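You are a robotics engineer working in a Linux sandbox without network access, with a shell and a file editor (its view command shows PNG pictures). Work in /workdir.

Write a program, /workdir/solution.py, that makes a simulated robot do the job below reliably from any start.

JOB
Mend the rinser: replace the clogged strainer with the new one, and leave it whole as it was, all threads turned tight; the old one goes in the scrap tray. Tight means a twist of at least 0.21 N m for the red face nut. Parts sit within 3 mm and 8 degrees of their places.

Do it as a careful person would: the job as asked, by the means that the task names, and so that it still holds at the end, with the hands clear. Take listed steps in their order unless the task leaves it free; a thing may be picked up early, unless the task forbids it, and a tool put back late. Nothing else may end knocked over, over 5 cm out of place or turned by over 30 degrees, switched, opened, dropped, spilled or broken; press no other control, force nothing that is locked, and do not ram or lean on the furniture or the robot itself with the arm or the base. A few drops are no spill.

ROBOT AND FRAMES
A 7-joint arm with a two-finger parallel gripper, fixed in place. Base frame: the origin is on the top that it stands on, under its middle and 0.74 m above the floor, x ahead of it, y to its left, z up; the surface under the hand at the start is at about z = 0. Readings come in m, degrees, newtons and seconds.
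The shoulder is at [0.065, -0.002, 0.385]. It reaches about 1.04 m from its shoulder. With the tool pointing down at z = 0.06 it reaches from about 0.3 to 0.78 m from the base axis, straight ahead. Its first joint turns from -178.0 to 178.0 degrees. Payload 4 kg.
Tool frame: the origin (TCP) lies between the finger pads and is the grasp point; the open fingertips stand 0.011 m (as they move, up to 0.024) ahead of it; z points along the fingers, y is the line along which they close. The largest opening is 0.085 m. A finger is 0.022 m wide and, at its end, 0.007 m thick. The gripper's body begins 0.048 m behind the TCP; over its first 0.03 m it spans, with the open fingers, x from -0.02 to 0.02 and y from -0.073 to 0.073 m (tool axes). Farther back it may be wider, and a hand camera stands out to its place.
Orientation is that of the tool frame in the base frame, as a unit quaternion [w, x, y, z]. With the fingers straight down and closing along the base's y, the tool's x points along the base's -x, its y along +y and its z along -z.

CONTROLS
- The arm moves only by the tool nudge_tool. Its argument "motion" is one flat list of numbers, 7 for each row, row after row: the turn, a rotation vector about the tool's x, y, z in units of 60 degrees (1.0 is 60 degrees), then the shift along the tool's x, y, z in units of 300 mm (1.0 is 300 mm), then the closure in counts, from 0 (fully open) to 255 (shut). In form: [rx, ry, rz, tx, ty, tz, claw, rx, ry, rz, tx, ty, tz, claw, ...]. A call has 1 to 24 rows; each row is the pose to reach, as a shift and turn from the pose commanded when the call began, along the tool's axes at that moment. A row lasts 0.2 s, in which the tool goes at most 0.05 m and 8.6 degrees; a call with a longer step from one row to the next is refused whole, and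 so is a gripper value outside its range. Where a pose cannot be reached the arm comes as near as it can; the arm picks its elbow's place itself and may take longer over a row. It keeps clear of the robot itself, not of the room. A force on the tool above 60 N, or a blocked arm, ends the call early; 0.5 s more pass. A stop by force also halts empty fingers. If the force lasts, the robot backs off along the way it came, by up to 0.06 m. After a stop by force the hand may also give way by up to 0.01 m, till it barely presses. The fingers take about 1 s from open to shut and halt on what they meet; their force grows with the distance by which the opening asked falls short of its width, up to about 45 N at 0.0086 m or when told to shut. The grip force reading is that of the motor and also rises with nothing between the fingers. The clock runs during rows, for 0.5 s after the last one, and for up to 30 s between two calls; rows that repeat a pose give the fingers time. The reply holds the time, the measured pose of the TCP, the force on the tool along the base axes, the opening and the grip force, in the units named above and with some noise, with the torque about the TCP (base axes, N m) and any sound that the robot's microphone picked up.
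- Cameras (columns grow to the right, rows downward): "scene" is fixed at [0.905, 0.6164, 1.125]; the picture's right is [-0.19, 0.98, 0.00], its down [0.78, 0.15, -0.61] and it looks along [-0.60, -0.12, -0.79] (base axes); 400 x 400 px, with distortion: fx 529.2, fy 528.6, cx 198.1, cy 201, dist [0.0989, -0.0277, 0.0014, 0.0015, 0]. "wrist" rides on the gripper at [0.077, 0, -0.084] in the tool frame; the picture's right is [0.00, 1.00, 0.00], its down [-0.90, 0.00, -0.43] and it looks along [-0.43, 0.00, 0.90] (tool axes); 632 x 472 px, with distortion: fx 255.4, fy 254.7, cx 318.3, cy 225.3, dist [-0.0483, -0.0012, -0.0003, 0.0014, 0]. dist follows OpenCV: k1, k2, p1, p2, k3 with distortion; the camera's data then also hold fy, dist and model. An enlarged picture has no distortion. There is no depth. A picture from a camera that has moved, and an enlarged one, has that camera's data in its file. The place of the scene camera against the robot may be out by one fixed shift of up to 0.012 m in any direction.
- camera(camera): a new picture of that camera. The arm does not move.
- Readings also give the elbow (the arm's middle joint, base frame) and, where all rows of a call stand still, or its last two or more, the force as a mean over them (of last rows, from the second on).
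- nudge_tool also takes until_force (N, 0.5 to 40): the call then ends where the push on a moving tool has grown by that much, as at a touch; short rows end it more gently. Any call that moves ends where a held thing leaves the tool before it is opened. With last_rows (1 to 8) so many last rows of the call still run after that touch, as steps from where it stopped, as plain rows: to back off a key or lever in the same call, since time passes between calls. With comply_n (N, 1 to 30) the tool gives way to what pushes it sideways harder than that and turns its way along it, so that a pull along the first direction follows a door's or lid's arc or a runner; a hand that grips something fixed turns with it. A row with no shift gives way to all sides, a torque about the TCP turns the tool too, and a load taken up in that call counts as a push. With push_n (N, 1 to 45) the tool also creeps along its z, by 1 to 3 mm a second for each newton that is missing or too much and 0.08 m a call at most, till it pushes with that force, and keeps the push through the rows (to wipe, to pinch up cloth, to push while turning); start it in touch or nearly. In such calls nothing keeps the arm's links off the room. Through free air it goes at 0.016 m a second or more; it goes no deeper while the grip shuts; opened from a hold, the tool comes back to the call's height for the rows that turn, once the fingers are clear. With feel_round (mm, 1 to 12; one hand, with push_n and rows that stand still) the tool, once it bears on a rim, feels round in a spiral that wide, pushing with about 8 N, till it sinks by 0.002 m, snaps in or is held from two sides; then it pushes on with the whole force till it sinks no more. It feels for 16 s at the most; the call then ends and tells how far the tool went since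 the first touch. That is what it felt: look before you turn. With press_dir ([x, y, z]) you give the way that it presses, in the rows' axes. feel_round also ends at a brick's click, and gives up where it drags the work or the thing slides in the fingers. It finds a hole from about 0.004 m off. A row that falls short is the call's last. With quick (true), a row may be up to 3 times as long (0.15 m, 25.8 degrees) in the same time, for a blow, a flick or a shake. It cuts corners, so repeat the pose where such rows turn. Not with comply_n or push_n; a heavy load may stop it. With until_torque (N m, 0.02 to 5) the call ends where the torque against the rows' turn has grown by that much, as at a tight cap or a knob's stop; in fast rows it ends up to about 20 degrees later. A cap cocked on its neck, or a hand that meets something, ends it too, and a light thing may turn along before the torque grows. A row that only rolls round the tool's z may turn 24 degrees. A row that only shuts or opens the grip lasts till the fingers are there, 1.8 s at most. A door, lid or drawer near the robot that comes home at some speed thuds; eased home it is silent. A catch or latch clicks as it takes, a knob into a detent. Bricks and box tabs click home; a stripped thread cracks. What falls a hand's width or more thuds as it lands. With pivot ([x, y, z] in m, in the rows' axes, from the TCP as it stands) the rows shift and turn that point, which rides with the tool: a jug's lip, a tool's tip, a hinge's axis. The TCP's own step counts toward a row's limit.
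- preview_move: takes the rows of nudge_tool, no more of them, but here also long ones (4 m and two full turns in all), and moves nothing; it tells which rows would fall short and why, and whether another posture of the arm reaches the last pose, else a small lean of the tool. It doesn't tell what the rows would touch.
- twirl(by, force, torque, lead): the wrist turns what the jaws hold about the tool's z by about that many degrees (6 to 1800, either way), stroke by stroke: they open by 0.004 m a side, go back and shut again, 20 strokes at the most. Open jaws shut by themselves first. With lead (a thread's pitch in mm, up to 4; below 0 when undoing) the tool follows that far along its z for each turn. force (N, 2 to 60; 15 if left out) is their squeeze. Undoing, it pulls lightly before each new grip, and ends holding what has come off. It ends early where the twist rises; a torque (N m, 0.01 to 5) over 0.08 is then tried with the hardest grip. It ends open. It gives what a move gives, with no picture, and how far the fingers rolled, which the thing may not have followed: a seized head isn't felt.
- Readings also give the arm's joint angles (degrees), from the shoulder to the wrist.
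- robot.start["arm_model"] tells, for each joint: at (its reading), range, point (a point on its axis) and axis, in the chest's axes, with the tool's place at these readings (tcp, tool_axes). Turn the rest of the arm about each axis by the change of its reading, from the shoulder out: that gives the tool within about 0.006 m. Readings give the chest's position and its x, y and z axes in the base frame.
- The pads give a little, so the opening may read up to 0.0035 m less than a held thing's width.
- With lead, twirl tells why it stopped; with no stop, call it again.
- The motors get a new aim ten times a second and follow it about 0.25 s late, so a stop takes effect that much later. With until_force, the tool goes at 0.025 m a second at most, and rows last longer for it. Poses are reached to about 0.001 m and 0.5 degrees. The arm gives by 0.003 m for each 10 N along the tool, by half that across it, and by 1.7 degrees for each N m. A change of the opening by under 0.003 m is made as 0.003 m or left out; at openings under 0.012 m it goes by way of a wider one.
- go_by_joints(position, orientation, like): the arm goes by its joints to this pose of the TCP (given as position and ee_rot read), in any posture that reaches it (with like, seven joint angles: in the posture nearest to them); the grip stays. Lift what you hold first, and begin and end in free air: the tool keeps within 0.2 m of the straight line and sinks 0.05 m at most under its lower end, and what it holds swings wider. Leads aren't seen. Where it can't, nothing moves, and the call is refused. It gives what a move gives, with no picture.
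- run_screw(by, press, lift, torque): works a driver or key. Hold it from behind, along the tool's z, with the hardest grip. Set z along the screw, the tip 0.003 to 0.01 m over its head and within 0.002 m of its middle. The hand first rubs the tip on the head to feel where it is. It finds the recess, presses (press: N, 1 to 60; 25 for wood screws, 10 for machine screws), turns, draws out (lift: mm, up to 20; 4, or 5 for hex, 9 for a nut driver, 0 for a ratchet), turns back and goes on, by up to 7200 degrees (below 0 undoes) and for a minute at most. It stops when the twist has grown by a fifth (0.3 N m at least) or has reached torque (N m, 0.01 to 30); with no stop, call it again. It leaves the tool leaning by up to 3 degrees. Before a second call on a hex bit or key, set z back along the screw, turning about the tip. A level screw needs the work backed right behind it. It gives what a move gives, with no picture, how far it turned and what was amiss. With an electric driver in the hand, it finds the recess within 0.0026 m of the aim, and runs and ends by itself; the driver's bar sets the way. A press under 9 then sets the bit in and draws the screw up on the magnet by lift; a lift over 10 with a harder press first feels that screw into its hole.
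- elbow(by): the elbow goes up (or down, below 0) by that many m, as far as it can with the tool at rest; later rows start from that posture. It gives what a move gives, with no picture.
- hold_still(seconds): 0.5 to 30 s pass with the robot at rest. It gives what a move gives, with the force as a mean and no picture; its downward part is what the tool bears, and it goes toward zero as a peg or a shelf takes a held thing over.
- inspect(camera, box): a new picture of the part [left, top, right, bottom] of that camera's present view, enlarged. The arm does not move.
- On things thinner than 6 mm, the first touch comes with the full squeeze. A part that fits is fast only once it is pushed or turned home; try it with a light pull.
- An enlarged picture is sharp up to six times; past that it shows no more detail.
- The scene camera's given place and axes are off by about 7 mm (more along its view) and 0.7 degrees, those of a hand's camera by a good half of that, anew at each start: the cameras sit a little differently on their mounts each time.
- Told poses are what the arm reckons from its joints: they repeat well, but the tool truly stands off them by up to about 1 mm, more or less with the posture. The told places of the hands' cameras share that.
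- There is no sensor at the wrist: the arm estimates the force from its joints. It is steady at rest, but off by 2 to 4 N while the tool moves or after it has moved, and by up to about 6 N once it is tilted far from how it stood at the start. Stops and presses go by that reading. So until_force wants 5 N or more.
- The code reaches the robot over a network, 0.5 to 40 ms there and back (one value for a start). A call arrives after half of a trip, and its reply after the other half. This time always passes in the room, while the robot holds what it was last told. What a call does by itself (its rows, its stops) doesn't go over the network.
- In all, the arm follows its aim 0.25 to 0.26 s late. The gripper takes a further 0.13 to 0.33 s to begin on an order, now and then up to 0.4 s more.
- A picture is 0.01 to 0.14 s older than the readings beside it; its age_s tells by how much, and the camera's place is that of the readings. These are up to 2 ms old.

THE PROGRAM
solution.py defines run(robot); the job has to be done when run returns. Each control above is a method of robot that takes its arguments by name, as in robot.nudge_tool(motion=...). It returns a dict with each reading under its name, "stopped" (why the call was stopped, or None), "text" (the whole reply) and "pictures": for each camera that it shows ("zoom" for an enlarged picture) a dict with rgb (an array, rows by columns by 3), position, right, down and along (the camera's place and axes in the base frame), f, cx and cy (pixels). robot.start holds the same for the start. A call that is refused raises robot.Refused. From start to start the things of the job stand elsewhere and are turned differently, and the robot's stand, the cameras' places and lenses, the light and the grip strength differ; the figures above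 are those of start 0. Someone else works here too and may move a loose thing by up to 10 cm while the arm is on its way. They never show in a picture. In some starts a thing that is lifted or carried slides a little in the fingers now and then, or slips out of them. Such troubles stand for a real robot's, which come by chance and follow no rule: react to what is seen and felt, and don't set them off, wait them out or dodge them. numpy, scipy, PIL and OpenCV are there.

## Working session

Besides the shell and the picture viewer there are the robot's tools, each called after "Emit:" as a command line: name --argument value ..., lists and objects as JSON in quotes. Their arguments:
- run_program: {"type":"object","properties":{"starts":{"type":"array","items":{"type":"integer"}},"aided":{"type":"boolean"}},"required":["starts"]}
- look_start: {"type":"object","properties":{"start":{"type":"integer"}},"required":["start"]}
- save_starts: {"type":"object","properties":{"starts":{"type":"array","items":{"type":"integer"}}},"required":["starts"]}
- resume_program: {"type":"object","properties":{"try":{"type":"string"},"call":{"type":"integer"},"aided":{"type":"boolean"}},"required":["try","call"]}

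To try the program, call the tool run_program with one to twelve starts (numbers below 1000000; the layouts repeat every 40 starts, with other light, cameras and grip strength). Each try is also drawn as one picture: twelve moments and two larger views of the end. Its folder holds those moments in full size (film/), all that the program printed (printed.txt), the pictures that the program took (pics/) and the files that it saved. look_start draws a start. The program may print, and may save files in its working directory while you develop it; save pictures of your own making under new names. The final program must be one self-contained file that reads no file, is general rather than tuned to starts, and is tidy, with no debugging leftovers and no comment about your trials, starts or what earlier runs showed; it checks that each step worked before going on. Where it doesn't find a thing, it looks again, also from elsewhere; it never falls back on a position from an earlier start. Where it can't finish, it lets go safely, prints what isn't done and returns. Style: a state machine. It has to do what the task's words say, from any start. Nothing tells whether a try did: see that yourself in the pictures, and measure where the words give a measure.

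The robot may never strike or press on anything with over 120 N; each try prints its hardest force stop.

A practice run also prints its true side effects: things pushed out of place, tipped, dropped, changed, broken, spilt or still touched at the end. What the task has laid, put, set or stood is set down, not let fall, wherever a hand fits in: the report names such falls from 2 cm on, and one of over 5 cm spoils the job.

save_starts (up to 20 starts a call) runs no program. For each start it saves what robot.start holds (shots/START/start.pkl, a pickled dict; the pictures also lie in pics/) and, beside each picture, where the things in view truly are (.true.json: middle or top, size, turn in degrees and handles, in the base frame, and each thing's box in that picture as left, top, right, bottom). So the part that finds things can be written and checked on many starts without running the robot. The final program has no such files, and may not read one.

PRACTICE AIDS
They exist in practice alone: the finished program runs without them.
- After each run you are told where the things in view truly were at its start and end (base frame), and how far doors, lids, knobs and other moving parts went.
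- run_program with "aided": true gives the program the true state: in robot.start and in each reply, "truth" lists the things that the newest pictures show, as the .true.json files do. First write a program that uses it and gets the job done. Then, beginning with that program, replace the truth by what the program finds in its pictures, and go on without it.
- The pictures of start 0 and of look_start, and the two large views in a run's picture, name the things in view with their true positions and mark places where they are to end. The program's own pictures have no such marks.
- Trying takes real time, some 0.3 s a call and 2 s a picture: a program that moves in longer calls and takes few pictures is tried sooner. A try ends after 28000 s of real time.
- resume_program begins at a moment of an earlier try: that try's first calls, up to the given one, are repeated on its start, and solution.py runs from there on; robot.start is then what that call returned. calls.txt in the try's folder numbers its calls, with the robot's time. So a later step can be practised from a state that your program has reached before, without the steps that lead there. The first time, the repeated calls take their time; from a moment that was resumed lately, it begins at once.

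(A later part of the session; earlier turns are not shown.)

```bash
cd /workdir; cat src/d_arm.py src/e_room.py
```

```text
# ---------------------------------------------------------------- the arm

SHOULDER = np.array([0.06, 0.0, 0.385])   # on the axis of the first joint
WRIST_BACK = 0.31                         # from the TCP to the wrist's middle
REACH = (0.29, 0.718)                     # usable distances from the shoulder to the wrist
FINGERS_DOWN = np.diag([1.0, -1.0, -1.0])
FULL_OPENING = 0.085
MOST_ROWS = 24


def azimuth(place):
    return np.degrees(np.arctan2(place[1] - SHOULDER[1], place[0] - SHOULDER[0]))


def radius(place):
    return np.hypot(place[0] - SHOULDER[0], place[1] - SHOULDER[1])


def wrapped(angle):
    return (angle + 180) % 360 - 180


def tips_ahead(opening):
    """How far the fingertips stand ahead of the TCP: the fingers swing on parallel links."""
    return np.sqrt(0.0575 ** 2 - (opening / 2 - 0.0055) ** 2) - 0.033


@dataclass(frozen=True, eq=False)
class Pose:
    """A pose of the tool; its axes are the columns x, y, z."""
    place: np.ndarray
    axes: np.ndarray

    @staticmethod
    def of(place, spin, lean=(0.0, 0.0, 0.0)):
        """Fingers down, the camera turned by spin from the outward side, then leaned by a rotation vector."""
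        return Pose(np.array(place, float), turn(lean) @ turn((azimuth(place) + spin) * UP) @ FINGERS_DOWN)

    @property
    def lean(self):
        axis = np.cross(-UP, self.axes[:, 2])
        sine = np.linalg.norm(axis)
        return axis * np.degrees(np.arctan2(sine, -self.axes[2, 2])) / max(sine, 1e-9)

    @property
    def spin(self):
        x = turn(-self.lean) @ self.axes[:, 0]
        return wrapped(np.degrees(np.arctan2(x[1], x[0])) - azimuth(self.place))

    def shifted(self, shift):
        return Pose(self.place + shift, self.axes)

    def at(self, z):
        return Pose(at_height(self.place, z), self.axes)

    def above(self, height):
        return self.shifted(height * UP)

    def to_base(self, points):
        return self.place + points @ self.axes.T

    def to_tool(self, points):
        return (points - self.place) @ self.axes

    def in_reach(self):
        span = np.linalg.norm(self.place - WRIST_BACK * self.axes[:, 2] - SHOULDER)
        return REACH[0] <= span <= REACH[1]


def sweep(start, end, step=0.035, angle=8.0, start_spin=None):
    """Poses from start to end that go round the arm's axis and never twist the wrist past its stop."""
    def polar(pose, spin):
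        return np.array([radius(pose.place), azimuth(pose.place), pose.place[2], spin, *pose.lean])

    first, last = polar(start, start.spin if start_spin is None else start_spin), polar(end, end.spin)
    change = last - first
    length = np.linalg.norm([change[0], np.radians(change[1]) * max(first[0], last[0]), change[2]])
    turning = abs(change[1] + change[3]) + np.linalg.norm(change[4:])
    count = int(np.ceil(max(length / step, turning / angle, 1e-6)))
    poses = []
    for share in np.arange(1, count + 1) / count:
        r, towards, z, spin, *lean = first + share * change
        poses.append(Pose.of(at_height(SHOULDER + r * heading(towards), z), spin, lean))
    return poses


class Arm:
    """The robot's arm, hand and cameras. It keeps both the commanded pose (aim) and the measured one."""

    def __init__(self, robot):
        self.robot = robot
        self.read(robot.start)
        self.aim = self.pose
        self.claw = 0.0
        self.first_views = {name: View(picture) for name, picture in robot.start["pictures"].items()}
        self.errors = {name: np.zeros(6) for name in self.first_views}
        wrist = self.first_views["wrist"]
        self.mount = Pose(self.pose.to_tool(wrist.position), self.pose.axes.T @ wrist.axes)

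    def read(self, reply):
        w, x, y, z = reply["ee_rot"]
        self.pose = Pose(np.array(reply["position"], float), Rotation.from_quat([x, y, z, w]).as_matrix())
        self.force = np.array(reply["wrist_force"], float)
        self.twist = -np.dot(reply["ft_torque"], self.pose.axes[:, 2])
        self.opening = reply["opening"]
        self.joints = reply["joint angles"]
        self.stopped = reply["stopped"]

    @property
    def spin(self):
        """The commanded spin, unwrapped to the side on which the last joint stands."""
        return self.joints[6] + wrapped(self.aim.spin - self.joints[6])

    def rows(self, poses):
        motion, before = [], np.zeros(3)
        for pose in poses:
            vector = Rotation.from_matrix(self.aim.axes.T @ pose.axes).as_rotvec(degrees=True)
            if np.linalg.norm(vector - before) > 180:
                vector = vector - 360 * unit(vector)
            before = vector
            motion += [*(vector / 60), *(self.aim.to_tool(pose.place) / 0.3), self.claw]
        return [float(value) for value in motion]

    def can_follow(self, poses):
        picks = np.unique(np.linspace(0, len(poses) - 1, MOST_ROWS).round().astype(int))
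        try:
            reply = self.robot.preview_move(motion=self.rows([poses[i] for i in picks]))
        except self.robot.Refused:
            return False
        return "fall short" not in reply["text"]

    def follow(self, poses, rest=0, **options):
        """Run through the poses and rest some rows at the last. False if the arm was stopped or fell short."""
        poses = list(poses) + [poses[-1]] * rest
        for first in range(0, len(poses), MOST_ROWS):
            batch = poses[first:first + MOST_ROWS]
            reply = self.robot.nudge_tool(motion=self.rows(batch), **options)
            self.read(reply)
            if self.stopped or "out of reach" in reply["text"]:
                self.aim = self.pose
                return False
            self.aim = self.pose if "push_n" in options else batch[-1]
        return True

    def move(self, pose, step=0.035, rest=0, **options):
        return self.follow(sweep(self.aim, pose, step, start_spin=self.spin), rest, **options)

    def roll(self, angle, advance=0.0, rate=15.0, pivot=None, **options):
        """Turn about the upright through the TCP or a pivot (above 0 does a thread up) and advance downward."""
        pivot = self.aim.place if pivot is None else pivot
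        count = int(np.ceil(abs(angle) / rate))
        turns = [(share, turn(-share * angle * UP)) for share in np.arange(1, count + 1) / count]
        return self.follow([Pose(pivot + by @ (self.aim.place - pivot) - share * advance * UP, by @ self.aim.axes)
                            for share, by in turns], **options)

    def take_up_slack(self, point=np.zeros(3)):
        """Let the next move make up for how far a point of the tool is off its aim, less what is chance friction."""
        off = self.pose.to_base(point) - self.aim.to_base(point)
        self.aim = self.aim.shifted(off - np.clip(0.6 * off, -0.0005, 0.0005))

    def by_joints(self, pose, swivel=0.0):
        x, y, z, w = Rotation.from_matrix(pose.axes).as_quat()
        like = [azimuth(pose.place) + swivel / 2, 45, swivel, 70, -swivel, 65, pose.spin]
        try:
            reply = self.robot.go_by_joints(position=pose.place.tolist(), orientation=[w, x, y, z], like=like)
        except self.robot.Refused:
            return False
        self.read(reply)
        self.aim = self.pose if self.stopped else pose
        return not self.stopped

    def set_opening(self, opening):
        """Choose the opening that the coming rows ask for."""
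        self.claw = float(np.clip(255 * (1 - opening / FULL_OPENING), 0, 255))

    def grip(self, opening=0.0):
        self.set_opening(opening)
        self.follow([self.aim])

    def wait(self, seconds=0.5):
        self.read(self.robot.hold_still(seconds=seconds))

    def camera(self, name, pose=None):
        """Where a camera is, or would be with the tool at a pose."""
        camera = self.first_views[name]
        if name == "wrist":
            pose = pose or self.pose
            camera = camera.placed(pose.to_base(self.mount.place), pose.axes @ self.mount.axes)
        return camera.corrected(self.errors[name])

    def look(self, name="wrist"):
        picture = self.robot.camera(camera=name)["pictures"][name]
        return View(picture, self.first_views[name].cast).corrected(self.errors[name])

    def zoom(self, place, extent, name="wrist"):
        """An enlarged picture that shows all within extent of a place."""
        camera = self.camera(name)
        corners = camera.pixels(place + extent * np.vstack([camera.axes.T[:2], -camera.axes.T[:2]]))
        share = np.clip((np.ptp(corners, axis=0) / camera.size).max(), 1 / 6, 1.0)
        half = share * camera.size / 2
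        middle = np.clip((corners.min(axis=0) + corners.max(axis=0)) / 2, half, camera.size - half)
        box = np.round(np.r_[middle - half, middle + half]).astype(int).tolist()
        picture = self.robot.inspect(camera=name, box=box)["pictures"]["zoom"]
        return View(picture, self.first_views[name].cast).corrected(self.errors[name])


# ---------------------------------------------------------------- the room

def feature_cloud(views):
    """Points in space, from the features that two of the views have in common."""
    sift, found, cloud = cv2.SIFT_create(contrastThreshold=0.02), [], [np.zeros((0, 3))]
    for view in views:
        keys, looks = sift.detectAndCompute(view.grey.astype(np.uint8), None)
        if len(keys) > 2:
            found.append((view.position, view.rays([key.pt for key in keys]), looks))
    for (here, rays, looks), (there, other_rays, other_looks) in combinations(found, 2):
        pairs = np.array([(best.queryIdx, best.trainIdx)
                          for best, second in cv2.BFMatcher().knnMatch(looks, other_looks, k=2)
                          if best.distance < 0.75 * second.distance], int).reshape(-1, 2)
        a, b = rays[pairs[:, 0]], other_rays[pairs[:, 1]]
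        across = np.cross(a, b)
        parallax = np.linalg.norm(across, axis=1, keepdims=True) + 1e-9
        on_a = here + a * (np.cross(there - here, b) * across).sum(axis=1, keepdims=True) / parallax ** 2
        on_b = there + b * (np.cross(there - here, a) * across).sum(axis=1, keepdims=True) / parallax ** 2
        cloud.append(on_a[(parallax[:, 0] > 0.07) & (np.linalg.norm(on_a - on_b, axis=1) < 0.002)])
    return np.vstack(cloud)


@dataclass(frozen=True, eq=False)
class Leaflet:
    """The leaning board with the instructions, as a wedge. Its axes are along, backward and up."""
    axes: np.ndarray
    foot: float
    ends: tuple
    WIDTH, DEPTH, HEIGHT, SLOPE = 0.42, 0.195, 0.268, 0.563

    @classmethod
    def find(cls, views, rinser):
        cloud = feature_cloud(views)
        away = np.linalg.norm(cloud[:, :2] - rinser[:2], axis=1)
        cloud = cloud[(cloud[:, 2] > 0.012) & (cloud[:, 2] < cls.HEIGHT) & (away > 0.09) & (away < 0.5)]
        best = (60, None, None)
        for angle in np.arange(0, 360, 0.5):
            feet = cloud @ (heading(angle + 90) - cls.SLOPE * UP)
            counts, edges = np.histogram(feet, 1000, (-1.5, 1.5))
            counts = counts[1:] + counts[:-1]
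            if counts.max() > best[0]:
                best = (counts.max(), angle, edges[np.argmax(counts) + 1])
        _, angle, foot = best
        if angle is None:
            return None
        along, back, up = (cloud @ turn(angle * UP)).T
        first, last = np.percentile(along[abs(back - cls.SLOPE * up - foot) < 0.004], [0.2, 99.8])
        unseen = max(cls.WIDTH - (last - first), 0.01)
        return cls(turn(angle * UP), foot, (first - unseen, last + unseen))

    def distance(self, points):
        along, back, up = (points @ self.axes).T
        front = (self.foot + self.SLOPE * up - back) / np.hypot(1, self.SLOPE)
        return np.max([front, back - self.foot - self.DEPTH, up - self.HEIGHT,
                       self.ends[0] - along, along - self.ends[1]], axis=0)


def hand_points(opening):
    """Points on the outside of the fingers, the gripper, its camera and the wrist, in the tool frame."""
    def slab(xs, half_width, z):
        return [(x, y, z) for x in xs for y in np.linspace(-half_width, half_width, 7)]

    half = opening / 2
    fingers = [(x, side * (half + thickness), z) for x in (-0.011, 0.011) for side in (-1, 1)
               for thickness, z in ((0.008, tips_ahead(opening)), (0.010, 0.0), (0.015, -0.02), (0.028, -0.035))]
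    knuckles = [point for z in (-0.048, -0.07, -0.09, -0.11) for point in slab((-0.02, 0.02), 0.073, z)]
    camera = [point for z in (-0.065, -0.095, -0.125) for point in slab((0.05, 0.075, 0.1), 0.024, z)]
    module = slab((-0.06, -0.09), 0.045, -0.18)
    wrist = circles(np.zeros(3), UP, [(0.04, -0.085), (0.042, -0.11)] + [(0.047, -z) for z in (0.14, 0.2, 0.3)], 12)
    return np.vstack([fingers, knuckles, camera, module, wrist])


def is_bare(view, place, extent):
    """Whether the view shows nothing but plain table within extent of a place."""
    disc = circles(at_height(place, 0), UP, ((extent, 0.0),))
    if not view.shows(view.pixels(disc), 3).all():
        return False
    return view.busy[view.stencil(disc)].mean() < 0.004


def spot_trays(view):
    """(likeness, place, heading of the long side) of what looks like the scrap tray, the best first."""
    found = []
    for blob in view.blobs("yellow", 150):
        points = view.on_level(cv2.convexHull(blob.astype(np.float32)), TRAY_SIZE[2] * 0.7)
        middle, sides, angle = cv2.minAreaRect((points[:, :2] * 1000).astype(np.float32))
        misfit = np.linalg.norm(np.sort(sides)[::-1] / 1000 - TRAY_SIZE[:2])
        found.append((1 - misfit / 0.1, at_height(np.array(middle) / 1000, 0), angle + 90 * (sides[0] < sides[1])))
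    return sorted(found, key=lambda item: -item[0])


class Room:
    """What stands on the table, as far as it is known."""
    RINSER_POSTS = ((0.075, 0.012), (0.055, 0.085), (0.03, 0.127), (0.015, 0.154))

    def __init__(self, rinser):
        self.rinser = rinser
        self.leaflet = None
        self.tray = None
        self.loose = {}     # part: its last sighting
        self.views = []

    def posts(self, leave_out=()):
        """Upright cylinders (place, radius, height) that enclose the things."""
        posts = [] if "rinser" in leave_out else [(self.rinser, *size) for size in self.RINSER_POSTS]
        if self.tray is not None and "tray" not in leave_out:
            posts.append((self.tray, np.hypot(*TRAY_SIZE[:2]) / 2, TRAY_SIZE[2]))
        return posts + [(seen.place, part.width / 2, seen.place[2] + 0.032)
                        for part, seen in self.loose.items() if part not in leave_out]

    def clearance(self, points, leave_out=()):
        gaps = [np.maximum(np.linalg.norm(points[:, :2] - place[:2], axis=1) - size, points[:, 2] - top).min()
                for place, size, top in self.posts(leave_out)]
        return min(gaps + [self.leaflet.distance(points).min() if self.leaflet else 1.0])

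    def hides(self, view, place):
        """Whether the leaflet or the rinser is in the way, so that what seems to lie at a place is a part of them."""
        sight = np.linspace(place + 0.007 * UP, view.position, 200)
        on_rinser = (np.linalg.norm(sight[:, :2] - self.rinser[:2], axis=1) < 0.022) & (sight[:, 2] < 0.15)
        return on_rinser.any() or (self.leaflet is not None and self.leaflet.distance(sight).min() < 0)
```

```bash
cd /workdir; cat src/f_hand.py src/g_job.py
```

```text
# ---------------------------------------------------------------- the hand's skills

CARRY = 0.2     # height of the TCP at which a held part passes over the rinser
SPINS = range(-135, 136, 15)
LEANS = (0, 10, -10, 20, -20, 28, -28)


class Setback(Exception):
    """A step didn't work out."""


class Lost(Setback):
    """The held part has left the fingers."""


def grip_pose(part, place, spin, lean=0.0):
    """The pose that takes an upright part by its sides. It leans about the line along which the fingers close."""
    pose = Pose.of(place, spin)
    pose = Pose(pose.place, turn(lean * pose.axes[:, 1]) @ pose.axes)
    tips = place + (part.tips + 0.011 * abs(np.sin(np.radians(lean)))) * UP
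    aside = (place[2] + 0.7 * part.height - tips[2]) * pose.axes[:, 2] / pose.axes[2, 2]
    return Pose(tips - at_height(aside, 0) - tips_ahead(part.width) * pose.axes[:, 2], pose.axes)


class Hand:
    """Moves through the room, takes parts and sets them down."""

    def __init__(self, arm, room):
        self.arm, self.room = arm, room
        self.part = None    # what it holds
        self.hold = None    # and how, as a sighting in the tool frame

    def in_base(self, hold):
        return Sighting(self.arm.pose.to_base(hold.place), self.arm.pose.axes @ hold.axis)

    def in_tool(self, seen):
        return Sighting(self.arm.pose.to_tool(seen.place), seen.axis @ self.arm.pose.axes, seen.quality)

    def pose_for(self, place, spin, lean=0.0, hold=None):
        """The pose in which the held part stands at a place: upright, or on its edge if it is to lean."""
        hold = hold or self.hold
        axes = Pose.of(place, spin).axes
        axes = Rotation.align_vectors(UP, axes @ hold.axis)[0].as_matrix() @ axes
        axes = turn(lean * axes[:, 1]) @ axes
        return Pose(place + self.part.width / 2 * abs(np.sin(np.radians(lean))) * UP - axes @ hold.place, axes)

    def check_grip(self):
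        if self.part and ("left" in (self.arm.stopped or "") or self.arm.opening < 0.35 * self.part.width):
            raise Lost(f"the {self.part.name} slipped out")

    def move(self, pose, **options):
        done = self.arm.move(pose, **options)
        self.check_grip()
        if not done:
            raise Setback(f"the arm didn't get through: {self.arm.stopped or 'out of reach'}")

    def feel_to(self, pose, force, near=0.0, step=0.005):
        """Move gently until something resists, and tell how far the pose is still off."""
        for _ in range(6):
            before = self.arm.pose.place
            done = self.arm.move(pose, step, until_force=force)
            self.check_grip()
            left = np.linalg.norm(self.arm.pose.place - pose.place)
            if done or left < near or np.linalg.norm(self.arm.pose.place - before) < 0.002:
                return 0.0 if done else left
        return left

    def route(self, goal):
        """A way to a pose at carrying height or above that keeps clear of the leaflet."""
        arm = self.arm
        points = hand_points(arm.opening)
        for height in (CARRY, 0.25, 0.3):
            stops = [arm.aim] + [pose.at(max(pose.place[2], height)) for pose in (arm.aim, goal)] + [goal]
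            spins = (arm.spin, arm.spin, None)
            legs = [sweep(a, b, start_spin=spin) for a, b, spin in zip(stops, stops[1:], spins)]
            if min(self.room.clearance(pose.to_base(points)) for pose in legs[1]) > 0.012:
                break
        return legs[0] + legs[1] + legs[2]

    def approach(self, poses):
        """Go to above the first of the poses that the arm can get down to, and return that pose."""
        arm = self.arm
        hovers = [pose.at(max(pose.place[2], CARRY)) for pose in poses[:16]]
        for pose, hover in zip(poses, hovers):
            way = self.route(hover)
            if arm.can_follow(way + sweep(hover, pose)):
                done = arm.follow(way, rest=1)
                self.check_grip()
                if done:
                    arm.take_up_slack()
                    return pose
        self.rise()
        for (pose, hover), swivel in product(zip(poses[:4], hovers), (0, -40, 40)):
            done = arm.by_joints(hover.at(max(hover.place[2], 0.26)), swivel)
            self.check_grip()
            if done and arm.can_follow(sweep(arm.aim, pose)):
                self.move(hover, rest=1)
                return pose
        raise Setback("no way there for the arm")

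    def rise(self):
        if self.arm.aim.place[2] < CARRY - 0.005:
            self.move(self.arm.aim.at(CARRY))

    def best_first(self, poses, opening, leave_out=()):
        """Those of the poses in reach, sorted by the room around the hand, its lean and the turn to get there."""
        points = hand_points(opening)

        def cost(pose):
            heights = np.arange(0, max(CARRY - pose.place[2], 0.001), 0.015)
            gap = self.room.clearance(np.vstack([pose.above(h).to_base(points) for h in heights]), leave_out)
            return (-min(gap, 0.02) - 0.1 * min(gap, 0.04) + 0.0004 * np.linalg.norm(pose.lean)
                    + 0.00001 * (abs(pose.spin - self.arm.spin) + abs(pose.spin)))

        return sorted((pose for pose in poses if pose.in_reach() and pose.at(CARRY).in_reach()), key=cost)

    def sight(self, part, guess, slack, tilt=0.01, reach=0.008):
        """Measure a part in an enlarged picture of where it should be."""
        view = self.arm.zoom(guess.place + part.height / 2 * guess.axis, 0.65 * part.width + reach)
        return measure(view, part, guess, slack, tilt, reach)

    def open_for(self, part):
        self.arm.set_opening(part.width + 0.018)

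    def close_on(self, part, seen):
        """Shut the fingers and check that the part is between them."""
        self.arm.grip()
        if not 0.85 * part.width < self.arm.opening < part.width + 0.003:
            self.arm.grip(part.width + 0.018)
            raise Setback(f"the fingers didn't meet the {part.name}")
        hold = self.in_tool(seen)
        self.part, self.hold = part, Sighting(hold.place * [1, 0, 1], hold.axis)
        self.room.loose.pop(part, None)

    def check_hold(self):
        """See how the part lies in the fingers by now."""
        guess = self.in_base(self.hold)
        view = self.arm.zoom(guess.place + self.part.height / 2 * guess.axis, 0.65 * self.part.width + 0.008)
        axes = self.arm.pose.axes
        seen = measure(view, self.part, guess, (0.002, 0.0007, 0.002), (0.4, 3, 0.4), axes=axes)
        if seen.quality < 0.7:
            tries = [measure(view, self.part, Sighting(guess.place - drop * UP, turn(tip * axes[:, 1]) @ guess.axis),
                             (0.004, 0.001, 0.004), (2, 10, 2), 0.012, axes)
                     for drop, tip in product((0, 0.008), (-25, 0, 25))]
            seen = max(tries + [seen], key=lambda item: item.quality)
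        self.arm.wait()
        self.check_grip()
        trace("hold", self.in_tool(seen))
        if seen.quality > 0.45:
            self.hold = self.in_tool(seen)
        return view

    def let_go(self):
        part, self.part = self.part, None
        self.arm.grip(part.width + 0.014)

    def set_down(self, place, spin, lean):
        """Lower the held part until it stands at the place, and let go of it."""
        part = self.part
        self.move(self.pose_for(place + 0.035 * UP, spin, lean))
        self.arm.take_up_slack()
        self.check_hold()
        self.move(self.pose_for(place + 0.018 * UP, spin, lean))
        left = self.feel_to(self.pose_for(place - 0.006 * UP, spin, lean), 5, near=0.009, step=0.002)
        if left > 0.013:
            self.rise()
            raise Setback(f"something is in the way of the {part.name}")
        self.let_go()
        self.room.loose[part] = Sighting(at_height(self.in_base(self.hold).place, place[2]), UP)
        self.move(self.arm.aim.above(0.04))


# ---------------------------------------------------------------- the job

class State(Enum):
    FIND_RINSER = auto()
    SURVEY = auto()
    UNSCREW = auto()
    LIFT_OFF = auto()
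    PARK = auto()
    DISCARD = auto()
    SEARCH = auto()
    PICK_UP = auto()
    PUT_ON = auto()
    SCREW_ON = auto()
    CHECK = auto()
    GIVE_UP = auto()
    DONE = auto()


@dataclass(frozen=True)
class Step:
    """One part's way: the state that gets it into the hand, and the state that gets it to its place."""
    part: Part
    take: State
    place: State
    words: str


PLAN = (Step(NUT, State.UNSCREW, State.PARK, "take the face nut off"),
        Step(RING, State.LIFT_OFF, State.PARK, "take off the bumper ring with the spray face"),
        Step(OLD, State.LIFT_OFF, State.DISCARD, "put the clogged strainer in the scrap tray"),
        Step(NEW, State.PICK_UP, State.PUT_ON, "fit the new strainer"),
        Step(RING, State.PICK_UP, State.PUT_ON, "fit the bumper ring with the spray face"),
        Step(NUT, State.PICK_UP, State.PUT_ON, "screw the face nut on tight"))
STROKE = 240            # of the wrist, between two grips on the nut
THREAD = 0.0078         # how far the nut travels on the stem
TIGHT = 0.3             # N m; the least twist that counts, with a margin for the reading
MOST_VISITS = 10        # to one state within one step


class Job:
    """The state machine. Each state is a method that returns the next state."""

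    def __init__(self, robot):
        self.arm = Arm(robot)
        self.room = Room(None)
        self.hand = Hand(self.arm, self.room)
        self.steps = list(PLAN)
        self.visits = Counter()

    @property
    def part(self):
        return self.steps[0].part

    def run(self):
        state = State.FIND_RINSER
        while state is not State.DONE:
            self.visits[state] += 1
            if self.visits[state] > MOST_VISITS:
                state = State.GIVE_UP
            trace(state.name, self.steps[0].part.name if self.steps else "")
            try:
                state = getattr(self, state.name.lower())()
            except Lost as trouble:
                print(f"{trouble}; looking for it")
                self.hand.part = None
                state = State.SEARCH
            except (Setback, self.arm.robot.Refused) as trouble:
                print(f"{state.name.lower()}: {trouble}")

    def next_step(self):
        self.steps.pop(0)
        self.visits.clear()
        return self.steps[0].take if self.steps else State.CHECK

    def on_stem(self, height):
        return at_height(self.room.rinser, height)

    def lookout(self, place, spin, back=0.0, height=0.25):
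        """A pose over a place, drawn back toward the arm, and further if that is needed to reach it."""
        span = np.clip(radius(place) - back, 0.36, 0.685 - max(height - 0.25, 0) / 2)
        return Pose.of(at_height(SHOULDER + span * heading(azimuth(place)), height), spin)

    def views_around(self, place):
        """Pictures of the table round a place, from ever more sides."""
        yield self.arm.look()
        yield self.arm.look("scene")
        for height, turned, spin in ((0.3, 0, 0), (0.3, 0, 120), (0.3, 0, -120), (0.33, 25, 60), (0.33, -25, -60),
                                     (0.36, 0, 150), (0.36, 50, 0), (0.36, -50, 0)):
            over = SHOULDER + turn(turned * UP) @ (place - SHOULDER)
            pose = self.lookout(over, spin, 0.03, height)
            if abs(azimuth(over)) < 95 and self.arm.can_follow(self.hand.route(pose)):
                self.hand.approach([pose])
                yield self.arm.look()

    def find_rinser(self):
        """Spot the rinser, and make sure of it from above."""
        views = chain(self.arm.first_views.values(), self.views_around(np.array([0.5, 0.0, 0.0])))
        for view in views:
            for likeness, place in spot_rinsers(view)[:1]:
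                if likeness > 0.1 and 0.25 < radius(place) < 0.8:
                    self.room.rinser = place
                    self.hand.approach([self.lookout(place, np.copysign(100, self.arm.spin), 0.03, 0.33)])
                    self.room.views = [self.arm.look()]
                    for likeness, self.room.rinser in spot_rinsers(self.room.views[0])[:1]:
                        if likeness > 0.1 and np.linalg.norm(self.room.rinser - place) < 0.1:
                            self.arm.errors["scene"][:3] = (self.room.rinser - place) @ self.arm.camera("scene").axes \
                                if view is self.arm.first_views["scene"] else 0
                            return State.SURVEY
        print("the rinser isn't to be seen")
        return State.GIVE_UP

    def survey(self):
        """Look from three sides: set the hand camera right by the rinser, and map what stands around."""
        arm, room = self.arm, self.room
        side, zooms = np.copysign(120, arm.spin), []
        for spin, back, height in ((side, 0.06, 0.25), (side, 0.01, 0.2), (0, 0.01, 0.2), (0, 0.06, 0.25),
                                   (-side, 0.06, 0.25), (-side, 0.01, 0.2)):
            self.hand.approach([self.lookout(room.rinser, spin, back, height)])
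            room.views.append(arm.look())
            zooms.append(arm.zoom(self.on_stem(FACE.seat + 0.01), 0.036))
        result = calibrate(zooms, room.rinser)
        if result is None:
            return State.FIND_RINSER
        arm.errors["wrist"], room.rinser = result
        room.views = [view.corrected(arm.errors["wrist"]) for view in room.views]
        room.leaflet = Leaflet.find(room.views, room.rinser)
        for view in room.views:
            self.note_tray(view)
        self.note_part(NEW, room.views)
        trace("survey", arm.errors["wrist"].tolist(), room.rinser.tolist(), room.tray, [v.place for v in room.loose.values()], room.leaflet is not None)
        return self.steps[0].take

    def note_tray(self, view):
        trays = [place for likeness, place, _ in spot_trays(view)
                 if likeness > 0.8 and np.linalg.norm(place - self.room.rinser) < 0.55]
        if trays:
            self.room.tray = trays[0]
        return bool(trays)

    def note_part(self, part, views):
        found = [(likeness, place) for view in views for likeness, place in spot_parts(view, part)
                 if likeness > 0.45 and np.linalg.norm(place - self.room.rinser) < 0.55
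                 and not self.room.hides(view, place)]
        if found:
            self.room.loose[part] = Sighting(max(found, key=lambda item: item[0])[1], UP)
        return bool(found)

    def grip_on_stem(self, part, height, spin):
        """Come down on a part that sits on the stem, and take hold of it."""
        seen = Sighting(self.on_stem(height), UP)
        pose = grip_pose(part, seen.place, spin)
        self.hand.open_for(part)
        if np.linalg.norm(self.arm.aim.place - pose.place) > 0.01:
            self.hand.approach([pose])
            if self.hand.feel_to(pose, 10, near=0.001) > 0.002:
                self.hand.rise()
                raise Setback(f"something is in the way over the {part.name}")
            self.arm.take_up_slack()
            self.hand.move(pose)
        else:
            self.arm.set_opening(part.width + 0.01)
            self.arm.roll(self.arm.spin - spin, self.arm.aim.place[2] - pose.place[2])
            self.arm.take_up_slack()
            self.hand.move(pose)
        self.hand.close_on(part, seen)

    def nut_is_fast(self):
        """Try the held nut with a light pull; a free nut stays lifted."""
        rest = self.arm.aim
        if self.hand.feel_to(rest.above(0.012), 7, step=0.002) < 0.004:
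            return False
        self.arm.move(self.arm.aim.above(-0.0015))
        return True

    def unscrew(self):
        risen = 0.0
        for _ in range(14):
            self.grip_on_stem(NUT, NUT.seat + min(risen, THREAD), -STROKE / 2)
            self.arm.roll(-STROKE, -PITCH * STROKE / 360)
            self.hand.check_grip()
            risen += PITCH * STROKE / 360
            if risen > THREAD and not self.nut_is_fast():
                self.hand.rise()
                return self.steps[0].place
            self.hand.part = None
            self.arm.grip(NUT.width + 0.01)
        raise Setback("the nut doesn't come off")

    def lift_off(self):
        part = self.part
        self.grip_on_stem(part, part.seat, 0)
        if self.hand.feel_to(self.arm.aim.above(STEM.seat + 0.006 - part.seat), 15) > 0.002:
            self.hand.let_go()
            self.hand.rise()
            raise Setback(f"the {part.name} sticks on the stem")
        self.hand.rise()
        return self.steps[0].place

    def bare_spots(self):
        """Places on the table with room for a part and the hand, the nearest to the rinser first."""
        room = self.room
        for span, angle in product((0.13, 0.16, 0.19, 0.22, 0.26), sorted(range(-180, 180, 15), key=abs)):
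            place = room.rinser + span * heading(azimuth(room.rinser) + 180 + angle)
            if (0.37 < radius(place) < 0.68 and abs(azimuth(place)) < 85
                    and room.clearance(circles(place, UP, ((0.0, 0.01), (0.04, 0.01), (0.075, 0.01)), 24),
                                       ["rinser"]) > 0.01
                    and sum(is_bare(view, place, 0.055) and not room.hides(view, place)
                            for view in room.views) >= 2):
                yield place

    def park(self):
        """Set the held part down on a bare piece of the table."""
        hand = self.hand
        for place in islice(self.bare_spots(), self.visits[State.PARK] - 1, None):
            poses = {hand.pose_for(place, spin): spin for spin in SPINS}
            if hand.best_first(poses, self.part.width + 0.014):
                pose = hand.approach(hand.best_first(poses, self.part.width + 0.014))
                if is_bare(self.arm.look(), place, 0.03):
                    hand.set_down(place, poses[pose], 0)
                    return self.next_step() if self.steps[0].place is State.PARK else State.PICK_UP
        raise Setback("no bare place on the table")

    def discard(self):
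        """Set the clogged strainer down in the scrap tray."""
        hand, room = self.hand, self.room
        if room.tray is None and not any(self.note_tray(view) for view in self.views_around(room.rinser)):
            raise Setback("the scrap tray isn't to be seen")
        place = at_height(room.tray, TRAY_FLOOR)
        poses = {hand.pose_for(place, *how): how for how in product(SPINS, LEANS)}
        pose = hand.approach(hand.best_first(poses, OLD.width + 0.014, ["tray"]))
        room.tray = None
        if not self.note_tray(self.arm.look()) or np.linalg.norm(room.tray - place) > 0.025:
            return State.DISCARD
        hand.set_down(at_height(room.tray, TRAY_FLOOR), *poses[pose])
        return self.next_step()

    def search(self):
        """Find the part of this step, wherever it has got to."""
        self.arm.grip(FULL_OPENING)
        self.hand.rise()
        self.room.loose.pop(self.part, None)
        if any(self.note_part(self.part, [view]) for view in self.views_around(self.room.rinser)):
            return State.PICK_UP
        raise Setback(f"the {self.part.name} isn't to be seen")

    def pick_up(self):
        """Take the part from the table, with a look from high up and one from close by."""
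        arm, hand, room, part = self.arm, self.hand, self.room, self.part
        if part not in room.loose:
            return State.SEARCH
        place = room.loose[part].place
        leans = {grip_pose(part, place, *how): how for how in product(SPINS, LEANS)}
        hand.open_for(part)
        spin, lean = leans[hand.approach(hand.best_first(leans, part.width + 0.018, [part]))]
        if not self.note_part(part, [arm.look()]):
            return State.SEARCH
        seen = room.loose[part]
        if np.linalg.norm(seen.place[:2] - place[:2]) > 0.012:
            return State.PICK_UP
        for height in (0.04, 0.0):
            seen = hand.sight(part, Sighting(at_height(seen.place, 0), UP), np.array([0.005, 0.005, 0.001]))
            trace("seen", seen)
            if seen.quality < 0.5:
                return State.SEARCH
            arm.take_up_slack()
            if hand.feel_to(grip_pose(part, seen.place, spin, lean).above(height), 10, near=0.001) > 0.002:
                hand.rise()
                raise Setback(f"something is in the way over the {part.name}")
        hand.close_on(part, seen)
        hand.rise()
        return self.steps[0].place

    def find_tip(self, spin):
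        """Measure the stem's tip from close by, with the held part drawn aside."""
        pose = self.hand.pose_for(self.on_stem(STEM.seat + 0.012), spin)
        pose = pose.shifted(-0.045 * unit(at_height(pose.axes[:, 0], 0)))
        self.hand.approach([pose])
        self.hand.move(pose, rest=1)
        tip = self.hand.sight(STEM, Sighting(self.on_stem(STEM.seat), UP), np.array([0.002, 0.002, 0.0003]),
                              reach=0.004)
        trace("tip", tip, tip.place - self.on_stem(STEM.seat))
        return tip.place if tip.quality > 0.5 else self.on_stem(STEM.seat)

    def key(self, view):
        """How the hole that has to meet the stem lies in the hand. With the ring it is that of the face on it."""
        hand = self.hand
        if hand.part is not RING:
            return hand.hold
        ring = hand.in_base(hand.hold)
        face = measure(view, FACE, Sighting(ring.place + RIDE * ring.axis, ring.axis), 0.002, 3, 0.004)
        trace("face", face, face.place - ring.place)
        return hand.in_tool(face)

    def put_on(self):
        """Thread the held part onto the stem and lower it until it rests."""
        arm, hand, part = self.arm, self.hand, self.part
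        spin = STROKE / 2 if part is NUT else 0
        tip = self.find_tip(spin)
        key = self.key(hand.check_hold())
        hand.move(hand.pose_for(tip + 0.012 * UP, spin))
        for gap in (0.007, 0.004, 0.0015):
            arm.take_up_slack(key.place)
            hand.move(hand.pose_for(tip + gap * UP, spin, hold=key), step=0.004)
            trace("aim", (hand.in_base(key).place - tip) * 1000)
            if gap == 0.007:
                key = self.key(hand.check_hold())
        arm.take_up_slack(key.place)
        rest = NUT.seat + THREAD if part is NUT else part.seat
        if part is RING:
            hand.feel_to(hand.pose_for(tip - 0.007 * UP, spin, hold=key), 6, step=0.002)
        for attempt in range(3):
            hand.feel_to(hand.pose_for(at_height(tip, rest - 0.005), spin), 6, near=0.0065, step=0.002)
            trace("depth", hand.in_base(hand.hold).place - at_height(tip, rest))
            if hand.in_base(hand.hold).place[2] < rest + 0.0016:
                break
            arm.follow([arm.aim], rest=2, push_n=10, feel_round=3, press_dir=(-UP @ arm.aim.axes).tolist())
            tip = at_height(hand.in_base(hand.hold).place, tip[2])
        else:
            hand.rise()
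            raise Setback(f"the {part.name} doesn't go onto the stem")
        if part is NUT:
            return State.SCREW_ON
        hand.let_go()
        trace("rests", hand.sight(FACE if part is RING else part, Sighting(self.on_stem(FACE.seat if part is RING else part.seat), UP), 0.002, 2, 0.004))
        hand.rise()
        return self.next_step()

    def twist_holds(self, idle):
        """Turn the nut on by a little, slowly, and tell whether it stays hard to turn."""
        twists = []
        while len(twists) < 6 and (len(twists) < 2 or min(twists[-2:]) < idle + TIGHT + 0.05):
            self.arm.roll(4, rate=2)
            twists.append(self.arm.twist)
        self.hand.part = None
        self.arm.grip(NUT.width + 0.01)
        trace("twists", np.round(twists, 2), round(idle, 2), round(self.arm.twist, 2))
        return np.mean(twists[-2:]) - self.arm.twist > TIGHT

    def screw_on(self):
        arm, hand = self.arm, self.hand
        advance = PITCH * STROKE / 360
        arm.roll(STROKE, advance, 8, hand.in_base(hand.hold).place, until_torque=0.5)
        height = NUT.seat + THREAD - advance
        for stroke in range(16):
            hand.part = None
            arm.grip(NUT.width + 0.01)
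            self.grip_on_stem(NUT, height, STROKE / 2)
            idle = arm.twist
            done = arm.roll(STROKE, min(advance, height - NUT.seat), until_torque=0.4)
            height = max(height - PITCH * (STROKE / 2 - arm.spin) / 360, NUT.seat)
            if not done and self.twist_holds(idle):
                hand.rise()
                return self.next_step()
            if done and stroke == 0 and not self.nut_is_fast():
                hand.rise()
                return State.PUT_ON
        raise Setback("the nut doesn't get tight")

    def check(self):
        self.arm.set_opening(FULL_OPENING)
        self.hand.approach([self.lookout(self.room.rinser, 0, 0.03)])
        nut = self.hand.sight(NUT, Sighting(self.on_stem(NUT.seat), UP), np.array([0.0005, 0.0005, 0.003]))
        trace("nut", nut)
        print("the rinser is mended")
        return State.DONE

    def give_up(self):
        print("not done: " + "; ".join(step.words for step in self.steps))
        return State.DONE
```

```bash
cd /workdir; cat dev/spy.py dev/run_dev.py; cat tools/tr.sh tools/show.sh; cat tools/lib.py
```

```text
# ---- development wrapper: logs every call
KNOWN=('clock','position','ee_rot','wrist_force','ft_torque','opening','grasp_force','joint angles','elbow','chest position','chest axes',"joints allow a turn about the tool's z of",'truth','mean force')
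np.set_printoptions(precision=4,suppress=True,linewidth=200)
def log(*a):
    with open('log.txt','a') as f: _print(*a,file=f)
import builtins; _print=builtins.print
class Spy:
    def __init__(s,robot): s._r=robot; s.start=robot.start; s.Refused=robot.Refused; s.n=0; s.pics=0; s.truth=robot.start.get('truth')
    def __getattr__(s,name):
        f=getattr(s._r,name)
        def call(**kw):
            s.n+=1
            try: r=f(**kw)
            except s.Refused as e:
                log(f'#{s.n} {name} REFUSED {e}'); raise
            if r.get('truth'): s.truth=r['truth']
            o={k:v for k,v in kw.items() if k not in('motion','position','orientation','like')}
            if name in('camera','inspect'):
                s.pics+=1
                t=' '.join(f"{t['name'].split()[-2][:3]}{t['centre']}/{t['tilt']}".replace(' ','') for t in r.get('truth') or [] if 'centre' in t and t['name'].split()[0] in('red','blue','white','new','clogged'))
                log(f'#{s.n} pic{s.pics} {name} {kw["camera"]} {t}')
            elif name=='preview_move': log(f'#{s.n} preview',r['text'][:140])
            else:
                w,x,y,z=r['ee_rot']; P=Pose(np.array(r['position']),Rotation.from_quat([x,y,z,w]).as_matrix()); j=r['joint angles']
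                snd=[l[:150] for l in r['text'].split('\n') if l.split(':')[0] not in KNOWN and not l.startswith('stop')]
                log(f"#{s.n} {name[:5]}{len(kw.get('motion',[]))//7 or ''} {o or ''} t={r['clock']} {P.place} sp={P.spin:.0f} ln={np.round(P.lean[:2],1)} F={r['wrist_force']} Tz={r['ft_torque'][2]} op={r['opening']} gf={r['grasp_force']:.0f} j3={j[2]:.0f} j7={j[6]:.0f} {('STOP '+r['stopped'][8:90]) if r['stopped'] else ''} {snd or ''}")
            return r
        return call
def true_of(spy,name):
    for t in spy.truth or []:
        if t['name']==name and 'centre' in t: return t


def _f(x):
    if isinstance(x,Sighting): return f'<{(x.place*1e3).round(1)} {np.degrees(x.axis[:2]).round(1)}{"v" if x.axis[2]<0 else ""} q{x.quality:.2f}>'
    return str(x).replace('\n',' ').replace('array','').replace('np.float64','')[:330]
def trace(*a): log('   >',*[_f(x) for x in a])
def print(*a): log('   !',*a); _print(*a)
def run(robot):
    Job(Spy(robot)).run()
#!/bin/bash
# tr.sh RUN [from-pattern] : traces on one line
sed -n "/${2:-FIND_RINSER}/,\$p" /workdir/runs/$1/log.txt | grep '   [>!]\|feel_round' | sed -E "s/ +/ /g; s/\[ /[/g; s/^ > //; s/.press_dir.*t=/ t=/; s/\{.push_n[^t]*//; s/^aim.*//; s/^survey.*//" | grep . | cut -c1-100 | uniq | awk '{printf "%s; ", $0} END{print ""}' | cut -c1-${3:-2500}
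#!/bin/bash
# show.sh RUN FROM TO : compact log between line numbers
sed -n "${2:-1},${3:-9999}p" /workdir/runs/$1/log.txt | grep -v ' preview every' | sed -E "s/ pic([0-9]+) (camera|inspect) (wrist|scene).*/ \2/; s/'until_force': /uf/; s/'until_torque': /ut/; s/Sighting|place=|axis=|quality=//g; s/ +/ /g; s/ ln=\[[-0. ]*[0-4]?[ -0.]*[0-4]? ?\]//; s/ gf=[0-9]+//; s/ j7=[-0-9]+//" | cut -c1-${4:-170}
import glob, json, pickle, os, sys
for f in sorted(glob.glob('/workdir/src/[a-y]_*.py')): exec(compile(open(f).read(),f,'exec'),globals())
np.set_printoptions(precision=4,suppress=True,linewidth=170)
def shot(s): return pickle.load(open(f'/workdir/shots/{s}/start.pkl','rb'))
def truth(s):
    th={}
    for c in ('scene','wrist'):
        for t in json.load(open(f'/workdir/shots/{s}/pics/000_{c}.true.json'))['things']:
            if 'centre' in t: th[t['name']]=t
    return th
def load(f):
    f=f.replace('.png','').replace('.json','')
    p=json.load(open(f+'.json')); p['rgb']=cv2.imread(f+'.png')[...,::-1].copy(); return p
def run_views(run):
    """name -> View of a run's pictures"""
    cast={n:View(load(f'{run}/pics/000_{n}')).cast for n in('wrist','scene')}
    out={}
    for f in sorted(glob.glob(f'{run}/pics/*.png')):
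        p=load(f); n=os.path.basename(f)[:-4]
        v=View(p,cast['scene' if p['rgb'].shape[0]==p['rgb'].shape[1] else 'wrist']); v.name=n; out[n]=v
    return out
def draw(view,items,scale=1):
    im=np.ascontiguousarray(view.rgb[...,::-1].astype(np.uint8))
    for part,s in items:
        pts=circles(s.place,s.axis,((Holes.CIRCLE,Holes.LEVEL),) if part is FACE else part.outline,36)
        for q in view.pixels(pts): cv2.circle(im,tuple(int(round(x*4)) for x in np.clip(q,-999,2000)),4,(0,255,255) if s.quality>.6 else (255,0,255),-1,cv2.LINE_AA,2)
    return im
```

```bash
cd /workdir; for r in 019_start3 019_start11; do n=$(grep -n '> DISCARD' runs/$r/log.txt | head -1 | cut -d: -f1); echo == $r; tools/show.sh $r $n $((n+26)) 230; done
```

```text
== 019_start3
 > DISCARD clogged strainer
#117 nudge12 t=200.5 [0.0657 0.4626 0.2017] sp=-30 F=[-0.3, 1.6, -0.3] Tz=0.04 op=0.0339 j3=-24 
#118 camera
#119 nudge4 t=201.9 [0.0588 0.4603 0.0648] sp=-30 F=[-0.4, 1.4, -1.7] Tz=0.04 op=0.0339 j3=-16 
#120 inspect
#121 hold_ {'seconds': 0.5} t=203.6 [0.0591 0.4601 0.065 ] sp=-30 F=[-0.5, 1.3, -1.9] Tz=0.03 op=0.0339 j3=-16 
 > hold <[20.6 -1. -6.3] [-52.4 2.6]v q0.46>
#122 nudge9 t=206.0 [0.0531 0.4464 0.0409] sp=-31 ln=[-52.9 27.8] F=[1.8, -0.9, -3.9] Tz=-0.19 op=0.0339 j3=-21 ['out of reach, approached as far as the arm can: row 9 (row 9: joint 6 at its end (1 is at the shoulder); short by 0.
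 ! discard: the arm didn't get through: out of reach
 > DISCARD clogged strainer
#123 preview would fall short: row 3, 4, 5 (row 3: joint 6 at its end (1 is at the shoulder); short by 0.025 m and 1.0 degrees; another posture of the ar
#124 preview would fall short: row 3, 4, 5 (row 3: joint 6 at its end (1 is at the shoulder); short by 0.025 m and 1.0 degrees; another posture of the ar
#125 preview would fall short: row 3, 4 (row 3: joint 6 at its end (1 is at the shoulder); short by 0.025 m and 1.0 degrees; another posture of the arm r
#126 preview would fall short: row 3 (row 3: joint 6 at its end (1 is at the shoulder); short by 0.025 m and 1.0 degrees; another posture of the arm reac
#127 preview would fall short: row 3, 4 (row 3: joint 6 at its end (1 is at the shoulder); short by 0.025 m and 1.0 degrees; another posture of the arm r
#128 preview would fall short: row 4 (row 4: joint 6 at its end (1 is at the shoulder); short by 0.057 m and 1.0 degrees; another posture of the arm reac
#129 preview would fall short: row 3 (row 3: joint 6 at its end (1 is at the shoulder); short by 0.025 m and 1.0 degrees; another posture of the arm reac
#130 preview would fall short: row 4, 5 (row 4: joint 6 at its end (1 is at the shoulder); short by 0.025 m and 1.0 degrees; another posture of the arm r
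#131 preview would fall short: row 3 (row 3: joint 6 at its end (1 is at the shoulder); short by 0.057 m and 1.0 degrees; another posture of the arm reac
#132 preview would fall short: row 3 (row 3: joint 6 at its end (1 is at the shoulder); short by 0.057 m and 1.0 degrees; another posture of the arm reac
#133 preview would fall short: row 3, 4 (row 3: joint 6 at its end (1 is at the shoulder); short by 0.025 m and 1.0 degrees; another posture of the arm r
#134 preview would fall short: row 3, 4, 5 (row 3: joint 6 at its end (1 is at the shoulder); short by 0.025 m and 1.0 degrees; another posture of the ar
#135 preview would fall short: row 3, 4, 5 (row 3: joint 6 at its end (1 is at the shoulder); short by 0.025 m and 1.0 degrees; another posture of the ar
#136 preview would fall short: row 3, 4 (row 3: joint 6 at its end (1 is at the shoulder); short by 0.025 m and 1.0 degrees; another posture of the arm r
#137 preview would fall short: row 3 (row 3: joint 6 at its end (1 is at the shoulder); short by 0.025 m and 1.0 degrees; another posture of the arm reac
#138 preview would fall short: row 3 (row 3: joint 6 at its end (1 is at the shoulder); short by 0.057 m and 1.0 degrees; another posture of the arm reac
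== 019_start11
 > DISCARD clogged strainer
#116 nudge12 t=189.7 [0.065 0.3918 0.1999] sp=-0 F=[1.4, 0.0, 1.1] Tz=-0.18 op=0.034 j3=-19 
#117 camera
#118 nudge4 t=191.2 [0.0616 0.3888 0.0649] sp=-0 F=[-0.8, -1.0, 0.0] Tz=-0.13 op=0.034 j3=-9 
#119 inspect
#120 hold_ {'seconds': 0.5} t=192.9 [0.0618 0.3891 0.0653] sp=-0 F=[-0.7, -0.7, 0.0] Tz=-0.14 op=0.034 j3=-9 
 > hold <[-0.6 0.3 17.1] [-38. 4.9]v q0.51>
#121 nudge6 t=194.6 [0.0601 0.4008 0.0348] sp=-1 ln=[-41.4 -4.7] F=[-1.4, 1.6, 0.8] Tz=0.2 op=0.034 j3=-11 
#122 nudge12 {uf5} t=195.7 [0.0601 0.4005 0.0349] sp=-1 ln=[-41.5 -4.7] F=[-1.4, -0.1, -1.5] Tz=0.22 op=0.034 j3=-10 STOP in row 3: the force on the tool changed by as much as was asked; the commanded pos 
#123 nudge5 t=197.2 [0.0602 0.4009 0.2006] sp=-1 ln=[-41.4 -4.6] F=[-0.7, 0.5, -1.8] Tz=-0.22 op=0.034 j3=-12 
 ! discard: something is in the way of the clogged strainer
 > DISCARD clogged strainer
#125 nudge16 t=201.0 [0.0569 0.3899 0.2006] sp=61 ln=[ -2.5 -14.4] F=[0.5, 0.9, -0.2] Tz=-0.11 op=0.034 j3=-26 
#126 camera
#127 nudge4 t=202.5 [0.0597 0.3884 0.0628] sp=61 ln=[ -2.5 -14.4] F=[-0.9, -0.3, 0.2] Tz=-0.17 op=0.034 j3=-15 
#128 inspect
#129 hold_ {'seconds': 0.5} t=204.2 [0.0596 0.3886 0.063 ] sp=61 ln=[ -2.5 -14.4] F=[-0.6, 0.1, 0.4] Tz=-0.19 op=0.034 j3=-15 
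 > hold <[-6.1 1.4 28.5] [-41.9 -6.6]v q0.43>
#130 nudge1 t=205.0 [0.0588 0.3893 0.0459] sp=61 ln=[ -2.7 -14.5] F=[-0.8, -0.1, 0.3] Tz=0.09 op=0.034 j3=-13 
#131 nudge12 {uf5} t=207.2 [0.0589 0.3887 0.0335] sp=61 ln=[ -2.5 -14.4] F=[-1.8, 0.7, 0.6] Tz=-0.14 op=0.034 j3=-12 STOP in row 9: the force on the tool changed by as much as was asked; the commanded pos 
#132 nudge6 {uf5} t=208.3 [0.0589 0.3886 0.0333] sp=61 ln=[ -2.5 -14.4] F=[-2.1, 0.0, 0.1] Tz=-0.11 op=0.034 j3=-12 STOP in row 3: the force on the tool changed by as much as was asked; the commanded pos 
#133 nudge1 t=209.4 [0.0589 0.3886 0.0333] sp=61 ln=[ -2.5 -14.4] F=[-1.8, 0.2, 0.0] Tz=-0.12 op=0.0476 j3=-12 
#134 nudge2 t=210.3 [0.059 0.3884 0.074 ] sp=61 ln=[ -2.5 -14.4] F=[-1.1, -0.6, -0.6] Tz=-0.28 op=0.0476 j3=-16 
 > PICK_UP new strainer
```

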